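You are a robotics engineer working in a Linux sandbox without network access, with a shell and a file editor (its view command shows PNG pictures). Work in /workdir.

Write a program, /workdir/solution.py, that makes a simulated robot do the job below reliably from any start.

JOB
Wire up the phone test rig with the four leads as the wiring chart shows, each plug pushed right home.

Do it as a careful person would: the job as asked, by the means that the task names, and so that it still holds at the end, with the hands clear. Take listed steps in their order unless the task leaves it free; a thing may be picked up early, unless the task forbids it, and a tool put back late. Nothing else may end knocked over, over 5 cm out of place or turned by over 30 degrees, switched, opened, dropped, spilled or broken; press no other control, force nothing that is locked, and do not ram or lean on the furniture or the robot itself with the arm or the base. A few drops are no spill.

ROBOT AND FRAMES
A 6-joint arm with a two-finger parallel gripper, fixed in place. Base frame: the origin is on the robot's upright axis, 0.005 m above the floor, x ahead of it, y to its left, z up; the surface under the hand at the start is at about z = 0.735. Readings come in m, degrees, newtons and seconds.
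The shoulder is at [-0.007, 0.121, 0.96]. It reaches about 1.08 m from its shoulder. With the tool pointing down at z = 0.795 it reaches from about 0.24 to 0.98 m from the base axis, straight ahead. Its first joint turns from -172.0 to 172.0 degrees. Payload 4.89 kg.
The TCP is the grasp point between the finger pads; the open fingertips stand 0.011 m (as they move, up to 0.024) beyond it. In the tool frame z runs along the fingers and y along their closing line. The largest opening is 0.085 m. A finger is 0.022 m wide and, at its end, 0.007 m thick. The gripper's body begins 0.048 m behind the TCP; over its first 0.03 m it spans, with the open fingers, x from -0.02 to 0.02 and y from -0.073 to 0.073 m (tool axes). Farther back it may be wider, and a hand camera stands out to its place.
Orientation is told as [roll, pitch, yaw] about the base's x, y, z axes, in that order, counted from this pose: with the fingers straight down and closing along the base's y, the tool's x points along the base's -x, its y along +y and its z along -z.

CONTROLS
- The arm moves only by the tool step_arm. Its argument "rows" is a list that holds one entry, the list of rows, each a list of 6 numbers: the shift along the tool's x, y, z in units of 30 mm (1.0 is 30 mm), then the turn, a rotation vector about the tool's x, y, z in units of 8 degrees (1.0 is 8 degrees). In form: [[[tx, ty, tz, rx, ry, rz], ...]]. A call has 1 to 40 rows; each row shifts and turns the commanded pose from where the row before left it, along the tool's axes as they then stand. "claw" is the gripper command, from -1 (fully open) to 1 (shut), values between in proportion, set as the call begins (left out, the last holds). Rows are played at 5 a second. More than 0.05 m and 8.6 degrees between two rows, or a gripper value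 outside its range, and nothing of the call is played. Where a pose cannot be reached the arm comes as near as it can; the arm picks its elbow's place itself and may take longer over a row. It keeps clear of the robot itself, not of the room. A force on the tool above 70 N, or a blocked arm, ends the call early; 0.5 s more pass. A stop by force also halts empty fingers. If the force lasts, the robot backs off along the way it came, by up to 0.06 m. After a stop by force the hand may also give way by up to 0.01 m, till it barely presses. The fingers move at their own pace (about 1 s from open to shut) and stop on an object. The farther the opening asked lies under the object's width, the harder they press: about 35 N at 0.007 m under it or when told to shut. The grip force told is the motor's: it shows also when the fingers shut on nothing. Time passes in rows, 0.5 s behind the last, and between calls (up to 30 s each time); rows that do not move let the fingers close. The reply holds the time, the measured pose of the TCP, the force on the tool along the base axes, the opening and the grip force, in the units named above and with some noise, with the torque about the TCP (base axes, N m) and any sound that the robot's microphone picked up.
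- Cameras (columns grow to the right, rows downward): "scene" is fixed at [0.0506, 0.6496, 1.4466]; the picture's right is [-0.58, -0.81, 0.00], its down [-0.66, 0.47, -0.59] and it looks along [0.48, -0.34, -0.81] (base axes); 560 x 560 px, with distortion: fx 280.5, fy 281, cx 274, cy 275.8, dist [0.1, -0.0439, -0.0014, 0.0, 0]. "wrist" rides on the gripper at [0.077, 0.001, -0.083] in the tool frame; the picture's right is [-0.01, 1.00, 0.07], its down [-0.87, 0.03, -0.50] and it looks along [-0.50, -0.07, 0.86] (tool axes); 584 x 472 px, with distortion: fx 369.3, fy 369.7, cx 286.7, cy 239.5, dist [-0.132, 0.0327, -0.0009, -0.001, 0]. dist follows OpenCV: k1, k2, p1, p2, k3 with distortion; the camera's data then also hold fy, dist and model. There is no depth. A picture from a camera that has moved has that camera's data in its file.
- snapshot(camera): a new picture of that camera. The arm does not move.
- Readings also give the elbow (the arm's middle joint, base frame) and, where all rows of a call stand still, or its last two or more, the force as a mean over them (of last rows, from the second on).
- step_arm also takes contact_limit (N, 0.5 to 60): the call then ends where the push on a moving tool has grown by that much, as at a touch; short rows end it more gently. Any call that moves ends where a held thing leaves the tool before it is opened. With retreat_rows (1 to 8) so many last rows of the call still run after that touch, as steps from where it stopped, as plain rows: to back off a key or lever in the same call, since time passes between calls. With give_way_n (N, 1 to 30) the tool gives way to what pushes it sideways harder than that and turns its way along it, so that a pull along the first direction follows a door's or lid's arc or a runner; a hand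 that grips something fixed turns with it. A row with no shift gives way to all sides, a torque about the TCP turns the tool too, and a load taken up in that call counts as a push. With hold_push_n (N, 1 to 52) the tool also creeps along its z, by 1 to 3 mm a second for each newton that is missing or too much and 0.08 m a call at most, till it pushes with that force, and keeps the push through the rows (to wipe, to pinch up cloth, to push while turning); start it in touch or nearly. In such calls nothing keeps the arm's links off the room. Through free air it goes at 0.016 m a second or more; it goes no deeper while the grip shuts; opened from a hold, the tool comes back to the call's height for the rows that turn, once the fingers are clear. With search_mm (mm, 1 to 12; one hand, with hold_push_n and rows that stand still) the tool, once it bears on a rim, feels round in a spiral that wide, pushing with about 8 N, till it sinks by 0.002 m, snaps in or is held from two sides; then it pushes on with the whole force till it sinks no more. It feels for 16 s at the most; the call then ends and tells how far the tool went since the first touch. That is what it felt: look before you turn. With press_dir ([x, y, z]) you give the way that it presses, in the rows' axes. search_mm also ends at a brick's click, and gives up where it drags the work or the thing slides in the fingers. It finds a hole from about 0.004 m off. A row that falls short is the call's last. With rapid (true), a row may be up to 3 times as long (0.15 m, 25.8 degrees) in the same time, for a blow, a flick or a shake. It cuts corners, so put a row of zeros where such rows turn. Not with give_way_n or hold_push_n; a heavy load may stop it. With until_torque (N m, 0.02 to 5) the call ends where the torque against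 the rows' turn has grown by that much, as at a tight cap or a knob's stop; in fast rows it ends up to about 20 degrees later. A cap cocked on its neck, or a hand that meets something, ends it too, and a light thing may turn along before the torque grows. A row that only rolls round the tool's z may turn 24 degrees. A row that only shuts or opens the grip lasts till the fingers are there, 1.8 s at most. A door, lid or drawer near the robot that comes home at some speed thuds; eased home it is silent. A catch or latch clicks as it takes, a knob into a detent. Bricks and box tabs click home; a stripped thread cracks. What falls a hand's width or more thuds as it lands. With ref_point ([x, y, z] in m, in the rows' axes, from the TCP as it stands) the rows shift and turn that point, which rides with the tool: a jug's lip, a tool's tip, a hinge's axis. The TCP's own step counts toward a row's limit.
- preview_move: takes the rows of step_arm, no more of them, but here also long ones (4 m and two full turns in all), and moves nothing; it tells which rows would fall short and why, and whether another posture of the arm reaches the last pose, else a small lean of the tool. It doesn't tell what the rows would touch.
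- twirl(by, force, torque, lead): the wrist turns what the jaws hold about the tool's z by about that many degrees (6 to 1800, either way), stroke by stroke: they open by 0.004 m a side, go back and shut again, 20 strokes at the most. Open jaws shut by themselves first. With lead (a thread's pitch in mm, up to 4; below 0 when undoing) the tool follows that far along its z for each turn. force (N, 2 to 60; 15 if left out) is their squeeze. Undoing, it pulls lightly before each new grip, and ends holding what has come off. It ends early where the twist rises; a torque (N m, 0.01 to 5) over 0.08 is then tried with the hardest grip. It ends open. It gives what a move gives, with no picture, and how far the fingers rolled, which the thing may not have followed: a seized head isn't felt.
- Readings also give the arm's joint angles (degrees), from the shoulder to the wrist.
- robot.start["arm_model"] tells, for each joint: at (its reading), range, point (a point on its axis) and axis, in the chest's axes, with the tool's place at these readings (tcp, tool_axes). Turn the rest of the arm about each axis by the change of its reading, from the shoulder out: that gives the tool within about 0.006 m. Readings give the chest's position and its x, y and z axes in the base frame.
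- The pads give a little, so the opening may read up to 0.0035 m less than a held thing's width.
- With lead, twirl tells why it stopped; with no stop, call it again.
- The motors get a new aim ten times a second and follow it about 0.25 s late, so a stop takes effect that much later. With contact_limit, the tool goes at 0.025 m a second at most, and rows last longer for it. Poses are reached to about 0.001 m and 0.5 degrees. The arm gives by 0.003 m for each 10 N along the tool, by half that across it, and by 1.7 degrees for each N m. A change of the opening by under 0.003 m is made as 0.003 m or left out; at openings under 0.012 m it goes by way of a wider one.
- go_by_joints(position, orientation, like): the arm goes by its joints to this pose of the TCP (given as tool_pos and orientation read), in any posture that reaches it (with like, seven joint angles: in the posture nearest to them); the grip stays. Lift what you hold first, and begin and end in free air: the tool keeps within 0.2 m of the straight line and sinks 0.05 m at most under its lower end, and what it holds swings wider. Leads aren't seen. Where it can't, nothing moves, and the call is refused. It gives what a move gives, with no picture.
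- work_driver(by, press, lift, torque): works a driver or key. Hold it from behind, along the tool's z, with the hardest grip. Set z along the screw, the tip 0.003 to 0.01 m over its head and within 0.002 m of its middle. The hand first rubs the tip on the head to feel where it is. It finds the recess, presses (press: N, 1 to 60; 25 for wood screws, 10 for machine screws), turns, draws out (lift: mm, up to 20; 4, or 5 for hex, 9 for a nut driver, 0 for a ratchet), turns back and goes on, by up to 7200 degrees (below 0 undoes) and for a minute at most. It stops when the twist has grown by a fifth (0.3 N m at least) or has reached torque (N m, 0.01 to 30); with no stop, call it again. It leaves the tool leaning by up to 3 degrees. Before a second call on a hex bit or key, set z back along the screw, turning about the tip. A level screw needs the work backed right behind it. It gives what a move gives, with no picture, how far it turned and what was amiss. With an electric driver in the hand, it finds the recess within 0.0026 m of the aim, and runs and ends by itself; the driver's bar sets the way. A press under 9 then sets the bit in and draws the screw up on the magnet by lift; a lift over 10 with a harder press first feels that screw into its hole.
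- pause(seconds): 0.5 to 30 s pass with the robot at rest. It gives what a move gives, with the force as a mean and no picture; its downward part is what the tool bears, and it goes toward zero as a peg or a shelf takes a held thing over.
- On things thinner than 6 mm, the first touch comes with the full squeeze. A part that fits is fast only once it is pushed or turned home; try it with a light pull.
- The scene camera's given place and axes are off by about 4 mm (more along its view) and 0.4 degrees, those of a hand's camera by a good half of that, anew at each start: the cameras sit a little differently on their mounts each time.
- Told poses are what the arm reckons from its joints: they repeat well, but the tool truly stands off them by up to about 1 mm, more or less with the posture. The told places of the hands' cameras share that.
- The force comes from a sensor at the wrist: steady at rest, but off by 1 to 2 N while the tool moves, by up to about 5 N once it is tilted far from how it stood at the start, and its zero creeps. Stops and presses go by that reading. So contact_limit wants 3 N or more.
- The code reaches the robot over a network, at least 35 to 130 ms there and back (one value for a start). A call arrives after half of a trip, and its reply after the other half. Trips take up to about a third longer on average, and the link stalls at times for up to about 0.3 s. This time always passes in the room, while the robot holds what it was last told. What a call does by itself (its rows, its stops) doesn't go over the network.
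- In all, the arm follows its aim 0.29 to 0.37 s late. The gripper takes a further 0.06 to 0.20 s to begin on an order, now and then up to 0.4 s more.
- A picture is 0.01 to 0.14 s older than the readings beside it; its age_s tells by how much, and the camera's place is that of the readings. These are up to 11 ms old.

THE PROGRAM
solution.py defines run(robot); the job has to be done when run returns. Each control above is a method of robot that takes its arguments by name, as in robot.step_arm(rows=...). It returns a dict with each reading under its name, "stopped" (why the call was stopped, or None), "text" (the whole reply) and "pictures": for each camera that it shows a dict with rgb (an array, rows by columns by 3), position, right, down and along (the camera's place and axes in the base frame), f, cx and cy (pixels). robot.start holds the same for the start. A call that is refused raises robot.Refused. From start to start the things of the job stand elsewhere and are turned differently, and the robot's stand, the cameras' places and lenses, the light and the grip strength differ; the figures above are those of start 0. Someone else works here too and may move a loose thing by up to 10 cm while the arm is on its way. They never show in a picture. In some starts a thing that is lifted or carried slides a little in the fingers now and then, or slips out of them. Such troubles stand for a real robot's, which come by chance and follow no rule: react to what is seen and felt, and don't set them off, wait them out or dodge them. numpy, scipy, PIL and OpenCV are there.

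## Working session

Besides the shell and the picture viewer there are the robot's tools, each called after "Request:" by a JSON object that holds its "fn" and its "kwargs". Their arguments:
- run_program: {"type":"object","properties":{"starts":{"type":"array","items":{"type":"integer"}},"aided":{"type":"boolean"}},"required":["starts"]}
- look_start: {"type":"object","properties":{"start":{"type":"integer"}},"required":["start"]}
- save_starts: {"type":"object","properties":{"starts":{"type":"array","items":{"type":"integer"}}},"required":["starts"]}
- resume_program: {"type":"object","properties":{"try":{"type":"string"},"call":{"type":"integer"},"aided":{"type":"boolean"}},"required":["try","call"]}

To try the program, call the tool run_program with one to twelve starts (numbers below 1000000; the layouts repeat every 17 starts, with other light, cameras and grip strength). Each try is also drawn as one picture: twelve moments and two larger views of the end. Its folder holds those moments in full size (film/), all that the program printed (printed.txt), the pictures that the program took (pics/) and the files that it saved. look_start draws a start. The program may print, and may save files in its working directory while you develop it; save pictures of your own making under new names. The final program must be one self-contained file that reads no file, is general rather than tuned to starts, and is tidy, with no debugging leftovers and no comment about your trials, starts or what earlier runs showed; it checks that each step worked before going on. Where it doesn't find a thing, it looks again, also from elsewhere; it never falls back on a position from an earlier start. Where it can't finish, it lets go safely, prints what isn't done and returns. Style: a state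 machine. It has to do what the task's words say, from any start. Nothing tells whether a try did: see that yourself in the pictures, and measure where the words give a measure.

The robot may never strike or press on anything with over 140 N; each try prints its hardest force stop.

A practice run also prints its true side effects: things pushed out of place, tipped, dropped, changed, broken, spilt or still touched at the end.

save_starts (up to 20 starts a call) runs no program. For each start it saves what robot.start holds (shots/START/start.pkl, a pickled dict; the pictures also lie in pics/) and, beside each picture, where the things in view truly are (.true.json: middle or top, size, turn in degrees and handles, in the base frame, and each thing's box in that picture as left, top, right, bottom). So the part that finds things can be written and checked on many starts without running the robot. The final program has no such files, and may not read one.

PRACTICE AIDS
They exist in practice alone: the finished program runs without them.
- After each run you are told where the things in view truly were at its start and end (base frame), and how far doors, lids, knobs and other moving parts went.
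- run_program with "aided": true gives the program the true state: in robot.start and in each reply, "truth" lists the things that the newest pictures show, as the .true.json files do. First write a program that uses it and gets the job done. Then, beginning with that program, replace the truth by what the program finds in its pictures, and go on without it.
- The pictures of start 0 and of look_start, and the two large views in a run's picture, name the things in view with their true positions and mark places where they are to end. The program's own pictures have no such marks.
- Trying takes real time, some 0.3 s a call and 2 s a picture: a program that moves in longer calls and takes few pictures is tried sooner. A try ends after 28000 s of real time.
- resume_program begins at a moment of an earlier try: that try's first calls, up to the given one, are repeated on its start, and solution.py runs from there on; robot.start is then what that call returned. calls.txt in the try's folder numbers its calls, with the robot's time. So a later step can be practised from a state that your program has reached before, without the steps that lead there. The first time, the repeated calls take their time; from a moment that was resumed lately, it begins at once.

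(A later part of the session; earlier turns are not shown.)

```bash
cd /workdir && sed -n 330,510p src/h_job.py
```

```text
        places = np.array(self.landings(stretched))
        spots = np.c_[places[:, :2], np.full(len(places), 0.003)]
        choices = [(cost + abs(swing) / 150, spot, heading + swing) for swing in range(-75, 76, 25)
                   for cost, spot, heading in zip(places[:, 3] + self.crowding(spots), spots, places[:, 2])]
        for _, spot, heading in sorted(choices, key=lambda choice: choice[0]):
            pose = hand._replace(tip=spot + turn(heading) @ hand.tip, heading=heading + hand.heading).at_height(0.006)
            takings = [Pose(spot, heading + swing, PLUG_LEANS[0]) for swing in (-25, 25)]
            if all(self.arm.reaches(p) and self.room.clearance(p, CARRY_OPENING) > 0.005
                   for p in [pose, pose.at_height(CARRY_HEIGHT), *takings]):
                return pose
        return Pose(min(choices, key=lambda choice: choice[0])[1], 90).at_height(0.006)

    def way_round_rig(self):
        """The poses that take the hand from beside or behind the boxes round the nearer end to their front."""
        u, v, _ = self.arm.pose.tip
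        wide = RIG_MIDDLE[0] + np.sign(u - RIG_MIDDLE[0]) * max(abs(u - RIG_MIDDLE[0]), 0.31)
        corners = [(wide, max(v, 0.16))] * behind_rig((u, v)) + [(wide, -0.11)]
        beside = v > -0.06 and abs(u - RIG_MIDDLE[0]) > 0.25 or behind_rig((u, v))
        return [self.arm.pose._replace(tip=np.array([*corner, 0])) for corner in corners if beside]

    def carry(self):
        """Takes the plug low round the rig's corner to its socket, and sees how it sits in the fingers."""
        arm, hold, place = self.arm, self.hold, self.places[self.socket.name]
        arm.travel(arm.pose.at_height(max(arm.pose.tip[2], 0.03)), step=0.01)
        self.room.go(*self.way_round_rig(), hold.pose_at(place, -0.095), hold.backdrop_pose(place),
                     height=CARRY_HEIGHT, step=0.015)
        hold.look()
        return self.insert if self.can_insert() else self.put_down

    def can_insert(self):
        hold = self.hold
        most_of_the_way = hold.pose_at(self.places[self.socket.name], hold.kind.pin_length - 0.002)
        boxes = Room(self.arm)
        return hold.is_firm and 5 < hold.hand.lean < 36 and boxes.clearance(most_of_the_way, self.arm.gap) > 0

    def put_down(self):
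        """Lays what is held on a free spot, to take it anew; a plug that is on edge is tipped the way it leant."""
        arm, rolled, roll = self.arm, bool(self.plan and self.hold and self.hold.is_rolled), 0
        if rolled:
            leant = np.sin(np.radians(2 * self.plan.plug.frame.roll))
            roll = -50 * (np.sign(leant) if abs(leant) > 0.3 else (-1) ** self.lead.tries)
        end = self.landing(Pose(np.zeros(3), 0, PLUG_LEANS[0], roll), stretched=rolled).at_height(0.04)
        slack = 0.07 * (rolled and self.lead.is_begun)
        self.room.go(*self.way_round_rig(), end.shifted(-slack * unit(end.heading)), height=0.055, step=0.015)
        if not arm.move(end, step=0.003, contact_limit=4):
            arm.move(arm.pose.shifted(-0.02 * unit(end.heading)), step=0.005)
        arm.feel_down(0.05)
        arm.move(arm.pose.shifted((0.006 if rolled else 0.002) * UP), step=0.004)
        self.let_go(0.026)
        return self.survey

    def insert(self):
        if not self.hold.insert(self.places[self.socket.name]):
            return self.put_down
        self.leave_socket()
        return self.accept if self.hold.snapped else self.check_seat

    def leave_socket(self):
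        self.arm.grip(self.socket.kind.width + 0.006)
        self.arm.move(self.arm.pose.shifted([0, -0.006, 0.016]), step=0.005)
        self.arm.travel(self.arm.pose.shifted([0, -0.03, 0.03]), step=0.015)
        self.let_go(CARRY_OPENING)

    def accept(self):
        """Notes that the socket is filled."""
        lead, place, half = self.lead, self.places[self.socket.name], self.socket.kind.width / 2
        lead.empty, lead.fumbles = [socket for socket in lead.empty if socket is not self.socket], 0
        self.room.put(self.socket.name, place + box_corners((-half, -0.04, -0.006), (half, 0, 0.006)))
        return self.survey

    def note_empty(self):
        self.lead.empty = [socket for socket in self.lead.sockets if socket is self.socket or socket in self.lead.empty]
        self.room.remove(self.socket.name)

    def seat_gap(self):
        """How far the plug in the socket stands off it, as seen from above; None if none is there."""
        socket, boxes = self.socket, Room(self.arm)
        home = seat_frame(self.places[socket.name])
        for pose in filter(None, (boxes.viewpoint(home, 90, tilt, 0.19) for tilt in (8, 20))):
            self.room.go(pose, opening=CARRY_OPENING)
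            view = self.arm.look()
            shown = view.clear & ~view.silhouette(boxes.solids.values() if socket.face_brightness < 0.3 else [])
            fits = [fit_plug([view], [shown], self.lead.colour, socket.kind, home, SEATED_SPREAD,
                             start=np.array([x, 0, 0, 0, 0, 0])) for x in (0, -1, -2)]
            frame, agreement = max(fits, key=lambda fit: fit[1])
            if agreement > 0.45:
                return -home.into(frame.origin)[0]
        return None

    def take_in_socket(self, gap):
        """Shuts the fingers on the plug that stands this far off its socket."""
        arm, kind = self.arm, self.socket.kind
        plug = Plug(self.lead.colour, kind, seat_frame(self.places[self.socket.name], gap), 1.0)
        pose = Pose(plug.frame.out([-GRIP_SETBACK, 0, -0.004]), 90, 17)
        self.room.go(pose.shifted([0, -0.006, 0.03]), opening=kind.width + 0.006, step=0.02)
        arm.travel(pose, step=0.004, rest=1)
        arm.grip(0)
        self.hold = Hold(arm, plug)

    def check_seat(self):
        """Looks whether the plug is home; if it stands off, takes it again and pushes it on."""
        gap = self.seat_gap()
        if gap is not None and gap < SEAT_PLAY:
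            return self.accept
        self.note_empty()
        self.lead.tries += 1
        if gap is None or self.lead.tries > MOST_TRIES:
            return self.survey
        self.take_in_socket(gap)
        self.hold.push(HARD_PUSH)
        self.leave_socket()
        return self.accept if self.hold.snapped else self.check_seat

    def unplug(self):
        """Pulls a lead's first plug out again, so that the lead can hang straight and be laid down anew."""
        gap = self.seat_gap()
        self.note_empty()
        if gap is None:
            self.sights = []
            return self.survey
        self.take_in_socket(gap * (gap > SEAT_PLAY))
        pulled = self.arm.move(self.arm.pose.shifted([0, -0.035, 0]), step=0.001)
        self.gripping = pulled and self.hold.is_firm
        if not self.gripping:
            self.leave_socket()
            return self.check_seat
        self.lead.restarts += 1
        return self.carry_hanging

    def shift_plug(self):
        """Pinches a plug that can't be taken properly where it lies, or its cable, and lays it on a free spot."""
        arm, lead, (grasp, behind, turned) = self.arm, self.lead, self.plan.pinch
        self.room.go(grasp.pose.shifted(0.03 * UP), opening=grasp.opening, step=0.02)
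        self.hold = None
        if self.close_on(grasp):
            end = self.landing(Pose(np.array([-behind, 0, 0]), turned, grasp.pose.lean / 2))
            lift = 0.3 * behind * unit(end.heading - turned) + max(0.02, 0.5 * behind) * UP
            parting = end.shifted([0.05 * lead.side(self.socket) * (not lead.is_begun), 0, 0.008])
            self.room.go(*self.way_round_rig(), parting.shifted(lift), height=0.03, step=0.012)
            arm.travel(parting, end.at_height(parting.tip[2]), end, step=0.008)
        self.let_go(grasp.opening)
        return self.survey

    def recover(self):
        """After a move that was stopped: sets down what is still held, and looks at everything anew."""
        if self.gripping and self.arm.gap > 0.0006:
            self.gripping = False
            return self.put_down
        self.let_go(CARRY_OPENING)
        return self.survey

    # ---- the end

    def check_all(self):
        """Looks at every plug once more: work on the others may have pulled one out."""
        for lead in self.leads:
            for self.socket in lead.sockets:
                if self.socket not in lead.empty:
                    gap = self.seat_gap()
                    if gap is None or gap > SEAT_PLAY:
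                        return self.check_seat
        return self.clear_hand

    def clear_hand(self):
        self.room.go(OVERVIEW, opening=CARRY_OPENING)
        return None

    def report(self):
        """Tells what is left undone."""
        if not self.leads:
            print("Not done: no lead is plugged in.")
        for lead in self.leads:
            for socket in lead.empty:
                print(f"Not done: the {lead.colour} lead isn't home in {socket.name}.")


def run(robot):
    Job(robot).run()
```

```bash
cd /workdir && cat src/a_core.py
```

```text
"""Wires up the phone test rig: four leads, eight plugs, each pushed home.

Lengths are in metres and angles in degrees. The rig frame has its origin on the
table under the supply's socket, u along the row of boxes, v into them and w up.
"""
import functools
from collections import namedtuple

import cv2
import numpy as np
from scipy import ndimage, optimize
from scipy.spatial import ConvexHull
from scipy.spatial.transform import Rotation

UP = np.array([0.0, 0.0, 1.0])
FINGERS_DOWN = np.diag([-1.0, 1.0, -1.0])
ROUGH_TABLE_Z = 0.735
FULL_OPENING = 0.085
FINGER_REACH = 0.0243      # nearly shut fingertips beyond the TCP
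FINGER_HALF_WIDTH = 0.011
ELBOW_LIMIT = ((20, 40), (-33, -13))      # first joint, and the least second joint that clears the robot's mast
FELL_SHORT = "out of reach, approached as far as the arm can"


# ---------------------------------------------------------------- geometry

def unit(heading):
    return np.array([np.cos(np.radians(heading)), np.sin(np.radians(heading)), 0.0])


def heading_of(vector):
    return float(np.degrees(np.arctan2(vector[1], vector[0])))


def wrap(angle):
    return (angle + 180.0) % 360.0 - 180.0


def turn(heading, pitch=0.0, roll=0.0):
    """Axes whose x points along the heading, raised by the pitch, and rolled about it."""
    ch, cp, cr = np.cos(np.radians([heading, pitch, roll]))
    sh, sp, sr = np.sin(np.radians([heading, pitch, roll]))
    return np.array([[ch * cp, -sh * cr - ch * sp * sr, sh * sr - ch * sp * cr],
                     [sh * cp, ch * cr - sh * sp * sr, -ch * sr - sh * sp * cr],
                     [sp, cp * sr, cp * cr]])


def box_corners(low, high):
    return np.array([[x, y, z] for x in (low[0], high[0])
                     for y in (low[1], high[1]) for z in (low[2], high[2])], float)


def nearest_to_rays(origins, directions):
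    """The point nearest to all the rays, and its distance from each."""
    directions = directions / np.linalg.norm(directions, axis=1, keepdims=True)
    across = np.eye(3) - directions[:, :, None] * directions[:, None, :]
    point = np.linalg.lstsq(across.sum(0), np.einsum("nij,nj->i", across, origins), rcond=None)[0]
    return point, np.linalg.norm(np.einsum("nij,nj->ni", across, point - origins), axis=1)


class Frame:
    """A place with three axes (the columns of `axes`), given in some outer frame."""

    def __init__(self, origin, axes):
        self.origin = np.array(origin, float)
        self.axes = np.array(axes, float)

    def out(self, points):
        return np.asarray(points, float) @ self.axes.T + self.origin

    def into(self, points):
        return (np.asarray(points, float) - self.origin) @ self.axes

    def inverse(self):
        return Frame(-self.origin @ self.axes, self.axes.T)

    def __matmul__(self, inner):
        return Frame(self.out(inner.origin), self.axes @ inner.axes)

    @property
    def heading(self):
        return heading_of(self.axes[:, 0])

    @property
    def pitch(self):
        return float(np.degrees(np.arcsin(np.clip(self.axes[2, 0], -1, 1))))

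    @property
    def roll(self):
        return float(np.degrees(np.arctan2(self.axes[2, 1], self.axes[2, 2])))


class Pose(namedtuple("Pose", "tip heading lean roll", defaults=(0.0, 0.0))):
    """A pose of the hand: the point between the fingertips, the way its camera faces,
    and how far the fingers lean that way from straight down."""

    def tool(self):
        axes = turn(self.heading, self.lean, self.roll) @ FINGERS_DOWN
        return Frame(np.asarray(self.tip) - FINGER_REACH * axes[:, 2], axes)

    @staticmethod
    def of(tool):
        upright = Frame(tool.origin, tool.axes @ FINGERS_DOWN)
        return Pose(tool.out([0, 0, FINGER_REACH]), upright.heading, upright.pitch, upright.roll)

    def shifted(self, by):
        return self._replace(tip=np.asarray(self.tip) + by)

    def at_height(self, height):
        return self._replace(tip=np.array([self.tip[0], self.tip[1], height]))


# ---------------------------------------------------------------- pictures

class View:
    """A picture with its lens and its camera's frame (x right, y down, z along)."""

    def __init__(self, picture):
        self.rgb = np.asarray(picture["rgb"])
        left, _, right = np.linalg.svd(np.array([picture[k] for k in ("right", "down", "along")], float).T)
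        self.told = self.frame = Frame(picture["position"], left @ right)
        self.lens = np.array([[picture["f"], 0, picture["cx"]],
                              [0, picture.get("fy", picture["f"]), picture["cy"]], [0, 0, 1.0]])
        self.distortion = np.array(picture.get("dist", np.zeros(5)), float)
        self.clear = np.ones(self.rgb.shape[:2], np.uint8)      # 0 where the gripper is in the way
        self.tool = self.opening = None

    def project(self, points):
        local = self.frame.into(points)
        depth = np.maximum(local[..., 2], 1e-3)
        x, y = local[..., 0] / depth, local[..., 1] / depth
        k1, k2, p1, p2, k3 = self.distortion
        r2 = np.minimum(x * x + y * y, 2.0)
        gain = 1 + r2 * (k1 + r2 * (k2 + r2 * k3))
        a, b = np.clip(x, -2, 2), np.clip(y, -2, 2)
        bent = np.stack([x * gain + 2 * p1 * a * b + p2 * (r2 + 2 * a * a),
                         y * gain + 2 * p2 * a * b + p1 * (r2 + 2 * b * b)], -1)
        return np.clip(bent * self.lens[[0, 1], [0, 1]] + self.lens[:2, 2], -9000, 9000)

    def rays(self, pixels):
        pixels = np.asarray(pixels, float)
        flat = cv2.undistortPointsIter(pixels.reshape(-1, 1, 2), self.lens, self.distortion,
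                                       None, None, (3, 20, 1e-8)).reshape(-1, 2)
        return (np.c_[flat, np.ones(len(flat))] @ self.frame.axes.T).reshape(pixels.shape[:-1] + (3,))

    def at_height(self, pixels, height):
        rays = self.rays(pixels)
        return self.frame.origin + rays * ((height - self.frame.origin[2]) / rays[..., 2:])

    def silhouette(self, solids, margin=0):
        """A mask of the picture where the convex solids (sets of points) show."""
        mask = np.zeros(self.rgb.shape[:2], np.uint8)
        for solid in solids:
            if self.frame.into(solid)[:, 2].max() > 0.01:
                cv2.fillConvexPoly(mask, cv2.convexHull(np.rint(self.project(solid)).astype(np.int32)), 1)
        return grow(mask, margin)


def disc(radius):
    return cv2.getStructuringElement(cv2.MORPH_ELLIPSE, (2 * radius + 1, 2 * radius + 1))


def grow(mask, radius):
    return cv2.dilate(mask.astype(np.uint8), disc(radius)) > 0


def blur(image, sigma):
    return cv2.GaussianBlur(image.astype(np.float32), (0, 0), sigma)


def sample(image, pixels, outside=0.0):
    """The image's values at pixels (any shape, then column and row), interpolated."""
    pixels = np.asarray(pixels, np.float32)
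    count = pixels.size // 2
    padded = np.zeros(((count // 1024 + 1) * 1024, 2), np.float32)
    padded[:count] = pixels.reshape(-1, 2)
    values = cv2.remap(np.asarray(image, np.float32), padded.reshape(-1, 1024, 2), None,
                       cv2.INTER_LINEAR, borderValue=(outside,) * 3)
    return values.reshape((-1,) + image.shape[2:])[:count].reshape(pixels.shape[:-1] + image.shape[2:])


def tones(rgb):
    """Log brightness, red against green and yellow against blue: light only shifts them."""
    mix = np.array([[1 / 3, 1.0, 0.5], [1 / 3, -1.0, 0.5], [1 / 3, 0.0, -1.0]], np.float32)
    return np.log(np.asarray(rgb, np.float32) + 12.0) @ mix


# ---------------------------------------------------------------- the robot

def gripper_solids(opening):
    """Convex pieces of the fingers, their links and the palm, in the tool frame."""
    def link(half_width, *corners):
        return np.array([[x, y, z] for x in (-half_width, half_width) for y, z in corners])

    pad = opening / 2
    swing = np.arcsin((pad - 0.0057) / 0.0575)
    knuckle = -0.0775 + 0.0575 * np.cos(swing)
    end = knuckle + 0.0445
    crank_y = 0.0306 + 0.0318 * np.cos(0.57 - swing)
    crank_z = -0.0835 + 0.0318 * np.sin(0.57 - swing)
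    side = [link(0.011, (pad, end), (pad + 0.0075, end), (pad, end - 0.038), (pad + 0.0075, end - 0.038)),
            link(0.008, (pad, end - 0.004), (pad + 0.012, end - 0.004), (pad, knuckle), (pad + 0.017, knuckle)),
            link(0.0135, (pad + 0.001, knuckle + 0.008), (pad + 0.016, knuckle + 0.008),
                 (pad + 0.032, knuckle - 0.002), (pad + 0.03, knuckle - 0.013), (pad + 0.001, knuckle - 0.006)),
            link(0.0135, (pad + 0.018, knuckle - 0.009), (pad + 0.032, knuckle - 0.002),
                 (crank_y + 0.008, crank_z + 0.003), (crank_y + 0.004, crank_z - 0.008), (crank_y - 0.009, crank_z)),
            link(0.0195, (pad + 0.001, knuckle + 0.005), (pad + 0.014, knuckle + 0.005),
                 (0.006, -0.078), (0.021, -0.082)),
            link(0.011, (crank_y, crank_z + 0.007), (crank_y, crank_z - 0.008), (0.025, -0.072), (0.03, -0.093))]
    palm = np.vstack([link(0.02, (-0.02, -0.062), (0.02, -0.062)), link(0.031, (-0.04, -0.075), (0.04, -0.075)),
                      link(0.038, (-0.043, -0.12), (0.043, -0.12))])
    return side + [piece * [1, -1, 1] for piece in side] + [palm]


class Stopped(Exception):
    """A move through free air ended early."""


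class Arm:
    """Moves the hand and takes its pictures. Poses are given in the frame `world`."""

    def __init__(self, robot):
        self.robot = robot
        self.reply = robot.start
        self.world = Frame(np.zeros(3), np.eye(3))
        self.aim = self.measured()
        self.mount_error = Frame(np.zeros(3), np.eye(3))
        self.mount = self.aim.inverse() @ View(robot.start["pictures"]["wrist"]).frame
        model = robot.start["arm_model"]
        joints = np.array(model["point"]) + robot.start["chest position"]
        across, outward = np.array(model["axis"][1]), -np.array(model["axis"][5])
        in_plane = joints - np.outer((joints - joints[0]) @ across, across)
        wrist = joints[5] + outward * ((joints[6] - joints[5]) @ outward)
        self.shoulder = in_plane[1]
        self.side_offset = (wrist - joints[0]) @ across
        self.upper_arm = np.linalg.norm(in_plane[3] - in_plane[1])
        self.forearm = np.linalg.norm(in_plane[4] - in_plane[3])
        self.wrist_link = np.linalg.norm(wrist - joints[5])
        self.hand_length = np.linalg.norm(np.array(model["tcp"]) + robot.start["chest position"] - wrist)

    def measured(self):
        axes = Rotation.from_euler("xyz", self.reply["orientation"], degrees=True).as_matrix()
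        return Frame(self.reply["tool_pos"], axes @ FINGERS_DOWN)

    @property
    def tool(self):
        return self.world.inverse() @ self.measured()

    @property
    def pose(self):
        return Pose.of(self.world.inverse() @ self.aim)

    @property
    def force(self):
        return np.array(self.reply.get("mean force", self.reply["force"])) @ self.world.axes

    @property
    def gap(self):
        return self.reply["gripper_width"]

    def outward(self, point):
        """The heading from the shoulder to a point."""
        return heading_of(np.asarray(point) - self.world.into(self.shoulder))

    def posture(self, pose):
        """The arm's spare reach at a pose, the last joint's angle and points on the wrist's links."""
        tool = pose.tool()
        along = tool.axes[:, 2]
        shoulder = self.world.into(self.shoulder)
        wrist = tool.origin - self.hand_length * along
        radius = max(np.linalg.norm((wrist - shoulder)[:2]), self.side_offset)
        across = unit(heading_of(wrist - shoulder) - np.degrees(np.arcsin(self.side_offset / radius)) + 90)
        outward = np.cross(along, across)
        outward /= np.linalg.norm(outward)
        bend = wrist - self.wrist_link * outward
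        forearm_end = bend - self.side_offset * across
        span = np.linalg.norm(forearm_end - shoulder)
        twist = np.degrees(np.arctan2(tool.axes[:, 1] @ outward, -tool.axes[:, 0] @ outward))
        fold = np.clip((self.upper_arm ** 2 + span ** 2 - self.forearm ** 2) / (2 * self.upper_arm * span), -1, 1)
        shoulder_angle = np.degrees(np.arccos((forearm_end - shoulder)[2] / span) - np.arccos(fold))
        elbow_room = shoulder_angle - np.interp(wrap(heading_of(across) - 90 + self.world.heading), *ELBOW_LIMIT)
        spare = min(self.upper_arm + self.forearm - 0.006 - span, span - 0.17, radius - 0.25, 0.007 * elbow_room)
        links = np.array([wrist + 0.11 * along, wrist + 0.055 * along, wrist, (wrist + bend) / 2, bend,
                          (bend + forearm_end) / 2, forearm_end])
        return spare, twist, links

    def reaches(self, pose):
        spare, twist, _ = self.posture(pose)
        return spare > 0 and abs(twist) < 168

    def within_reach(self, pose):
        """The pose, drawn level towards the middle of the arm's range as far as it needs."""
        for _ in range(60):
            if self.posture(pose)[0] > 0:
                break
            step = 0.005 * unit(self.outward(pose.tip))
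            pose = max(pose.shifted(step), pose.shifted(-step), key=lambda nearby: self.posture(nearby)[0])
        return pose

    def between(self, start, goal, step, swing=7.5):
        """Poses from one pose to the next, turning the way round that the last joint allows."""
        first = self.outward(start.tip) - 11
        last = first + wrap(self.outward(goal.tip) - 11 - first)
        begin = np.array([*start.tip, first + wrap(start.heading - first), start.lean, start.roll])
        change = np.array([*goal.tip, last + wrap(goal.heading - last), goal.lean, goal.roll]) - begin
        count = int(np.ceil(max(np.linalg.norm(change[:3]) / step - 1e-6,
                                np.hypot(abs(change[3]) + abs(change[5]), change[4]) / swing, 1)))
        states = begin + change * np.arange(1, count + 1)[:, None] / count
        return [Pose(state[:3], *state[3:]) for state in states]

    def way(self, *goals, step=0.035):
        """Poses along a way through the goals, bent where it would leave the arm's range."""
        poses = [self.pose]
        for goal in goals:
            poses += self.between(poses[-1], self.within_reach(goal), step)
        return [self.within_reach(pose) for pose in poses[1:]]

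    def travel(self, *goals, step=0.035, **options):
        """Goes through free air; raises Stopped if something ends the move early."""
        if not self.move(*self.way(*goals, step=step), **options):
            raise Stopped(self.reply["stopped"] or FELL_SHORT)
        self.trim_aim()

    def move(self, *goals, step=0.04, rest=0, opening=None, **options):
        """Goes straight through the poses; returns False if the move was stopped on the way."""
        if opening is not None:
            options["claw"] = float(1 - 2 * opening / FULL_OPENING)
        poses = [self.pose]
        for goal in goals:
            poses += self.between(poses[-1], goal, step)
        aims = [self.world @ pose.tool() for pose in poses + poses[-1:] * rest]
        for first in range(0, len(aims) - 1, 40):
            batch = aims[first:first + 41]
            steps = [before.inverse() @ after for before, after in zip(batch, batch[1:])]
            rows = [(np.r_[s.origin / 0.03, Rotation.from_matrix(s.axes).as_rotvec(degrees=True) / 8]).tolist()
                    for s in steps]
            self.reply = self.robot.step_arm(rows=[rows], **options)
            self.aim = batch[-1]
            if self.reply["stopped"] or FELL_SHORT in self.reply:
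                self.aim = self.measured()
                return False
        return True

    def trim_aim(self):
        """The reckoned aim drifts from the robot's: in free air, this draws it back to the readings."""
        error = self.aim.inverse() @ self.measured()
        part_turn = Rotation.from_rotvec(0.3 * Rotation.from_matrix(error.axes).as_rotvec())
        self.aim = self.aim @ Frame(0.4 * error.origin, part_turn.as_matrix())

    def grip(self, opening):
        self.move(rest=1, opening=opening)

    def lowest_point(self):
        return self.tool.out(np.vstack(gripper_solids(self.gap)))[:, 2].min()

    def feel_down(self, depth):
        """Lowers the fingers till they touch; returns the height of what they touch, or None."""
        if self.move(self.pose.shifted(-depth * UP), step=0.0012, contact_limit=4):
            return None
        self.move(self.pose.shifted(-0.001 * UP), rest=1)
        return self.lowest_point()

    def look(self):
        return self.wrist_view(self.robot.snapshot(camera="wrist")["pictures"]["wrist"])

    def wrist_view(self, picture):
        view = self.place(View(picture))
        view.opening = self.gap
        view.clear = ~view.silhouette([view.tool.out(solid) for solid in gripper_solids(self.gap)], 9)
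        return view

    def place(self, view):
        """Sets a view of the hand's camera into the frame `world`."""
        told = self.world.inverse() @ view.told
        view.tool, view.frame = told @ self.mount.inverse(), told @ self.mount_error
        return view

    def scene_view(self, picture=None):
        view = View(picture or self.robot.snapshot(camera="scene")["pictures"]["scene"])
        view.frame = self.world.inverse() @ view.told
        return view
```

```bash
cd /workdir && cat src/e_leads.py
```

```text
# ---------------------------------------------------------------- leads in the pictures

WORK_AREA = ((-0.36, -0.26), (0.72, 0.40))
CABLE_RADIUS = 0.002
LEAD_LENGTH = 0.37         # from the middle of one plug to that of the other
TRACE_STEP = 0.005
MAP_CELL = 0.0015
EDGE_CHANNELS = {"black": (-1 / 3, -1 / 3, -1 / 3), "white": (1 / 3, 1 / 3, 1 / 3),
                 "orange": (0.5, 0.0, -0.5), "green": (-1.0, 1.0, 0.0)}


def ramp(values, low, high):
    return np.clip((values - low) / (high - low), 0, 1)


class Sight:
    """A view of the table, with how much each pixel looks like each of the leads."""

    def __init__(self, view, solids):
        self.view = view
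        self.open = view.clear & ~view.silhouette(solids, 3)
        scale = view.lens[0, 0] / view.frame.origin[2]
        colours = tones(blur(view.rgb, max(0.6, 0.0004 * scale)))
        table = tones(self.background(0.07 * scale))
        light, red, yellow = np.moveaxis(colours - table, -1, 0)
        side = int(0.032 * scale) | 1
        square = np.ones((side, side), np.uint8)
        lighter = np.minimum(light, cv2.morphologyEx(colours[..., 0], cv2.MORPH_TOPHAT, square))
        darker = np.minimum(-light, cv2.morphologyEx(colours[..., 0], cv2.MORPH_BLACKHAT, square))
        floor = grow(table[..., 0] < np.percentile(table[..., 0][self.open], 70) - 0.65, int(0.008 * scale))
        grey = ramp(np.hypot(red, yellow), 0.32, 0.2) * ~floor
        self.likeness = {"black": ramp(darker, 0.28, 0.55) * grey,
                         "white": ramp(lighter, 0.08, 0.22) * grey,
                         "orange": ramp(yellow + red, 0.25, 0.65),
                         "green": ramp(-red, 0.12, 0.36)}

    def background(self, window):
        """The table's colour without the leads: a wide median over the open pixels."""
        rgb, weight = self.view.rgb[2::4, 2::4].astype(np.float32), self.open[2::4, 2::4].astype(np.float32)
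        nearby = blur(rgb * weight[..., None], window / 16) / (blur(weight, window / 16)[..., None] + 1e-6)
        filled = np.where(weight[..., None] > 0, rgb, nearby).astype(np.uint8)
        return cv2.resize(cv2.medianBlur(filled, int(window / 4) | 1), self.open.shape[::-1])

    def weigh(self, points):
        """The points' pixels, and how well this view shows each: near and from above is best."""
        pixels = self.view.project(points)
        offsets = self.view.frame.origin - points
        density = offsets[..., 2] / np.linalg.norm(offsets, axis=-1) ** 3
        return pixels, (sample(self.open, pixels) > 0.99) * (density > 1.5) * density ** 2


def likeness_at(sights, colour, points):
    """How much the points look like the lead in the sights that show them, and whether any does."""
    total, weights = 0.0, 0.0
    for sight in sights:
        pixels, weight = sight.weigh(points)
        total = total + weight * sample(sight.likeness[colour], pixels)
        weights = weights + weight
    return total / (weights + 1e-9), weights > 0


def table_map(sights, colour):
    """A grid of places at a lying plug's height, and how much each looks like the lead."""
    (u0, v0), (u1, v1) = WORK_AREA
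    grid = np.stack(np.meshgrid(np.arange(u0, u1, MAP_CELL), np.arange(v0, v1, MAP_CELL), [0.006]), -1)[:, :, 0]
    return grid, likeness_at(sights, colour, grid)[0]


def plug_pattern(kind):
    """Points around a plug that lies flat, and weights: above zero where the lead's colour belongs."""
    def strip(weight, xs, ys, height):
        points = np.array([[x, side * y, height] for x in xs for y in ys for side in (-1, 1)])
        return np.c_[points, np.full(len(points), weight / len(points))]

    half, level = kind.width / 2, kind.thickness * (0.5 if kind.round else 0.8)
    along = np.linspace(-0.0115, 0.0115, 7)
    pattern = np.vstack([
        strip(0.45, along, [0.001, half - 0.0025], level), strip(0.25, along, [half - 0.0012], level),
        strip(0.3, [-0.016, -0.019, -0.022, -0.026, -0.03], [0.0006], kind.thickness / 2),
        strip(-0.4, along, [half + 0.0018], level),
        strip(-0.2, [-0.018, -0.021], [0.0055], level),
        strip(-0.15, [0.0165], [kind.pin_width / 2 + 0.0015], level),
        strip(-0.25, BODY_HALF + kind.pin_length + np.array([0.002, 0.005]), [0.0008], kind.thickness / 2)])
    return pattern[:, :3] - kind.thickness / 2 * UP, pattern[:, 3]


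def plug_guesses(grid, likeness, kind, count):
    """Rough frames of the places on a table map that look most like such a plug."""
    thick = blur(likeness, 2.2) > 0.55
    spots, cells = grid[thick], np.argwhere(thick)[:, None, ::-1]
    places, weights = plug_pattern(kind)
    headings = np.arange(0, 360, 7.5)
    scores = np.array([sample(likeness, cells + (places @ turn(heading).T)[:, :2] / MAP_CELL) @ weights
                       for heading in headings]).T
    guesses = []
    while len(guesses) < count and scores.max(initial=0) > 0.4:
        spot, way = np.unravel_index(scores.argmax(), scores.shape)
        guesses.append(Frame(spots[spot], turn(headings[way])))
        near = np.abs(guesses[-1].into(spots)[:, :2]) < (0.014, 0.008)
        scores[np.ix_(near.all(1), np.abs(wrap(headings - headings[way])) < 50)] = 0
    return guesses


def ring(x, radius, count=24):
    angles = np.linspace(0, 2 * np.pi, count, endpoint=False)
    return np.c_[np.full(count, x), radius * np.cos(angles), radius * np.sin(angles)]


@functools.lru_cache(None)
def plug_shapes(kind):
    """The body, with its rounded edges, and the sleeve as convex sets of points."""
    rounding = 0.0004 if kind.round else 0.0012
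    sweep = np.radians([0, 22.5, 45, 67.5, 90])
    ends = [(side * (BODY_HALF - rounding * (1 - np.sin(a))), rounding * np.cos(a)) for a in sweep for side in (-1, 1)]
    if kind.round:
        body = np.vstack([ring(x, kind.width / 2 - rounding + radius) for x, radius in ends])
    else:
        core = np.array([0, kind.width / 2 - rounding, kind.thickness / 2 - rounding])
        body = np.vstack([ring(x, radius + 1e-6) for x, radius in ends])
        body = body + np.sign(body) * core
    return body, np.vstack([ring(-BODY_HALF, 0.0034), ring(-BODY_HALF - SLEEVE_LENGTH, 0.0024)])


def outline(view, frame, shape, count):
    """Evenly spaced points of a convex shape's outline in a view, their normals, and the outline itself."""
    pixels = view.project(frame.out(shape)).astype(np.float32)
    order = cv2.convexHull(pixels, returnPoints=False).ravel()
    loop = np.r_[order, order[0]]
    sides = np.diff(pixels[loop], axis=0)
    lengths = np.linalg.norm(sides, axis=1) + 1e-9
    marks = (np.arange(count) + 0.5) / count * lengths.sum()
    index = np.searchsorted(np.cumsum(lengths), marks)
    share = (1 - (np.cumsum(lengths)[index] - marks) / lengths[index])[:, None]
    normals = sides[index, ::-1] * [1, -1] / lengths[index, None]
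    return shape[loop[index]] * (1 - share) + shape[loop[index + 1]] * share, normals, pixels[order]


def plug_outline(view, frame, kind):
    """Points of the plug's outline against the background (in the plug's frame), and their normals."""
    def outside(points, hull):
        return np.array([cv2.pointPolygonTest(hull, pixel.tolist(), True) < -1.0
                         for pixel in view.project(frame.out(points))])

    body, sleeve = plug_shapes(kind)
    cable = np.vstack([ring(-BODY_HALF - 0.005, CABLE_RADIUS), ring(-0.04, CABLE_RADIUS + 0.0005)])
    body_points, body_normals, body_hull = outline(view, frame, body, 56)
    sleeve_points, sleeve_normals, sleeve_hull = outline(view, frame, sleeve, 14)
    cable_hull = outline(view, frame, cable, 1)[2]
    keep = np.r_[outside(body_points, sleeve_hull), outside(sleeve_points, body_hull)]
    points = np.vstack([body_points, sleeve_points])
    keep &= outside(points, cable_hull)
    return points[keep], np.vstack([body_normals, sleeve_normals])[keep]


def find_edges(view, colour, pixels, normals, reach):
    """How far along each normal the lead's colour ends (in pixels), and how clear that edge is."""
    steps = np.arange(-np.ceil(reach) - 1.5, np.ceil(reach) + 1.6, 0.5)
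    beside = np.array([-1.0, 0.0, 1.0])[:, None, None, None] * (normals[:, ::-1] * [1, -1])[:, None]
    profiles = sample(view.rgb, pixels[:, None] + steps[:, None] * normals[:, None] + beside).mean(0)
    falls = -ndimage.gaussian_filter1d(profiles @ EDGE_CHANNELS[colour], 1.4, order=1, mode="nearest")
    best = 1 + np.argmax((falls * np.exp(-0.5 * (steps / reach) ** 2))[:, 1:-1], axis=1)
    before, peak, after = (falls[np.arange(len(best)), best + k] for k in (-1, 0, 1))
    between = np.clip((before - after) / np.minimum(2 * (before - 2 * peak + after), -1e-6), -1, 1)
    return steps[best] + 0.5 * between, ramp(peak, 0.8, max(2.5, 0.5 * np.percentile(peak, 75)))


def fit_plug(views, masks, colour, kind, guess, spread, start=np.zeros(6)):
    """Fits the plug's outline to the edges in the views (where their masks allow).

    The spread tells how far the guess may be off: along, then about, the plug's axes.
    The search begins `start` such spreads from the guess.
    Returns the frame and the share of the outline that lies on an edge.
    """
    x, agreement = np.r_[start, np.zeros(2 * len(views))], 0.0
    view_error = 0.0005 * (len(views) > 1)
    for reach in (0.003, 0.002, 0.0012, 0.0008, 0.0008):
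        frame = guess @ small_move(x[:6] * spread)
        nudged = [guess @ small_move((x[:6] + 0.05 * e) * spread) for e in np.eye(6)]
        rows, misses, weights = [], [], []
        for index, (view, mask) in enumerate(zip(views, masks)):
            depth = view.frame.into(frame.origin)[2]
            if depth < 0.05 or not sample(np.ones(mask.shape), view.project(frame.origin)):
                continue
            scale, shift = view.lens[0, 0] / depth, slice(6 + 2 * index, 8 + 2 * index)
            points, normals = plug_outline(view, frame, kind)
            pixels = view.project(frame.out(points))
            shown = sample(mask, pixels) > 0.99
            if shown.sum() < 8:
                continue
            points, normals, pixels = points[shown], normals[shown], pixels[shown]
            offsets, clarity = find_edges(view, colour, pixels + x[shift] * view_error * scale, normals,
                                          max(reach * scale, 1.5))
            slopes = np.zeros((len(points), len(x)))
            slopes[:, :6] = ((np.array([view.project(f.out(points)) for f in nudged]) - pixels) * normals).sum(-1).T / 0.05
            slopes[:, shift] = normals * view_error * scale
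            noise = 0.4 + 0.0001 * scale
            rows.append(slopes / noise)
            misses.append(offsets / noise)
            weights.append(clarity)
        if not rows:
            return guess, 0.0
        rows, misses, clarity = np.vstack(rows), np.concatenate(misses), np.concatenate(weights)
        step = np.zeros(len(x))
        for softness in (reach / 0.0006, reach / 0.0008, 1.0):
            weight = 0.3 * clarity / (1 + ((misses - rows @ step) / softness) ** 2)
            step = np.linalg.solve(rows.T @ (weight[:, None] * rows) + np.eye(len(x)), rows.T @ (weight * misses) - x)
        x = x + step
        agreement = float(np.mean(clarity * np.exp(-0.5 * (misses - rows @ step) ** 2)))
    return guess @ small_move(x[:6] * spread), agreement


LYING_SPREAD = np.array([0.004, 0.004, 0.001, 4.0, 2.5, 12.0])
TILTED_SPREAD = np.array([0.004, 0.004, 0.004, 20.0, 12.0, 12.0])


class Plug(namedtuple("Plug", "colour kind frame score")):
    """A plug as it was seen; the score tells how clearly."""

    @property
    def is_rolled(self):
        return not self.kind.round and abs(self.frame.axes[2, 1]) > 0.36

    @property
    def lies_flat(self):
        return not self.is_rolled and abs(self.frame.pitch) < 10 and self.frame.origin[2] < self.kind.thickness / 2 + 0.004


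def fit_in_sights(sights, plug, spread, start=np.zeros(6)):
    return fit_plug([sight.view for sight in sights], [sight.open for sight in sights], plug.colour, plug.kind,
                    plug.frame, spread * [1, 1, 1, 0.01 if plug.kind.round else 1, 1, 1], start)


def refit(sights, plug):
    """The plug as it fits these sights; one that lay nearly flat is taken to lie so still."""
    colour, kind, guess, _ = plug
    if plug.lies_flat:
        plug = plug._replace(frame=Frame([*guess.origin[:2], kind.thickness / 2], turn(guess.heading)))
    frame, agreement = fit_in_sights(sights, plug, LYING_SPREAD if plug.lies_flat else TILTED_SPREAD)
    if plug.lies_flat:
        places, weights = plug_pattern(kind)
        score = (agreement + likeness_at(sights, colour, frame.out(places))[0] @ weights) / 2
    else:
        axis = frame.out(np.linspace([-0.026, 0, 0], [0.01, 0, 0], 13))
        score = 0.9 * agreement * np.sqrt(likeness_at(sights, colour, axis)[0].mean())
    return Plug(colour, kind, frame, score)


def with_tilt(sights, plug):
    """The plug with a pitch or roll, where sights from several sides fit that clearly better than lying flat."""
    if len(sights) < 2 or not plug.lies_flat:
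        return plug
    frame, agreement = max((fit_in_sights(sights, plug, TILTED_SPREAD, np.array([0, 0, 1, roll, pitch, 0]))
                            for roll, pitch in ((0, 0), (0, 1.5), (0, -1.5), (2, 0), (-2, 0))), key=lambda fit: fit[1])
    tilted = plug._replace(frame=frame, score=max(plug.score, 0.9 * agreement))
    return plug if tilted.lies_flat or agreement < fit_in_sights(sights, plug, LYING_SPREAD)[1] + 0.06 else tilted


def tilted_plugs(sights, colour, kinds):
    """Fits of plugs that stand on their narrow side or are propped up by their cable."""
    fits = []
    for sight in sights:
        for guess in plug_guesses(*table_map([sight], colour), BARREL, 2):
            others = sorted(sights, key=lambda other: other.weigh(guess.origin)[1])[-3:]
            ray = sight.view.frame.origin - guess.origin
            starts = [Plug(colour, kind, Frame(guess.origin + rise * ray / ray[2], turn(guess.heading, pitch, roll)), 0)
                      for rise, pitch in ((0.003, 0), (0.006, -15), (0.011, -32), (0.016, -50), (0.014, 0))
                      for kind in kinds for roll in ((0,) if kind.round else (0, 60, 120))]
            best = max((refit(others, start) for start in starts), key=lambda fit: fit.score)
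            fits.append(refit(others, best))
    return fits


def clearest(plugs, kinds):
    """Of overlapping fits the best, and no more of each kind than wanted."""
    wanted, chosen = list(kinds), []
    for plug in sorted(plugs, key=lambda plug: -plug.score):
        apart = all((np.abs(other.frame.into(plug.frame.origin)) > (0.02, 0.008, 0.008)).any() for other in chosen)
        if plug.score > 0.45 and apart and plug.kind in wanted:
            wanted.remove(plug.kind)
            chosen.append(plug)
    return chosen


def find_plugs(sights, colour, kinds, thorough=False, false_places=()):
    """The lead's plugs of the given kinds in these sights, but for unclear ones at places known to be bare."""
    def believed(fits):
        return [fit for fit in fits if fit.score > 0.7
                or all(np.linalg.norm(fit.frame.origin - place) > 0.03 for place in false_places)]

    grid, likeness = table_map(sights, colour)
    plugs = clearest(believed(refit(sights, Plug(colour, kind, guess, 0.0)) for kind in set(kinds)
                              for guess in plug_guesses(grid, likeness, kind, 5)), kinds)
    if thorough and sum(plug.score > 0.62 for plug in plugs) < len(kinds):
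        plugs = clearest(plugs + believed(tilted_plugs(sights[-5:], colour, set(kinds))), kinds)
    return plugs


def look_again(sights, plug):
    """The plug as closer sights show it, or None if it isn't there."""
    fits = [refit(sights, plug._replace(frame=plug.frame @ Frame([x, 0, 0], np.eye(3)))) for x in (0, -0.006, 0.006)]
    fits = [with_tilt(sights, refit(sights, max(fits, key=lambda fit: fit.score)))]
    if fits[0].score < 0.62:
        fits += [fit for fit in find_plugs(sights, plug.colour, [plug.kind], thorough=len(sights) > 1)
                 if np.linalg.norm(fit.frame.origin - plug.frame.origin) < 0.02]
    best = max(fits, key=lambda fit: fit.score)
    return best if best.score > 0.5 else None


def trace_cable(sights, plug, length):
    """Frames along the cable, from the plug's sleeve on, as far as it shows; x points to the plug."""
    place, heading = plug.frame.out([-BODY_HALF - SLEEVE_LENGTH, 0, 0]), plug.frame.heading
    place[2] = 1.5 * CABLE_RADIUS
    bends = np.arange(-36, 37, 3)
    ahead = np.arange(1, 9)[:, None, None] * 0.002
    frames, unseen = [], 0
    while len(frames) * TRACE_STEP < length and unseen < 4:
        points = place - ahead * np.array([unit(heading + bend) for bend in bends])
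        likeness = likeness_at(sights, plug.colour, points)[0]
        best = np.argmax(ndimage.gaussian_filter1d(likeness.mean(0), 1.5) - 0.003 * np.abs(bends))
        heading += bends[best]
        place = place - TRACE_STEP * unit(heading)
        frames.append(Frame(place, turn(heading)))
        unseen = unseen + 1 if likeness[1:4, best].mean() < 0.25 else 0
    return frames[:len(frames) - unseen]


def clutter_at(sights, points, colours=EDGE_CHANNELS):
    """How much the points look like any of the leads."""
    return np.max([likeness_at(sights, colour, points)[0] for colour in colours], axis=0)
```

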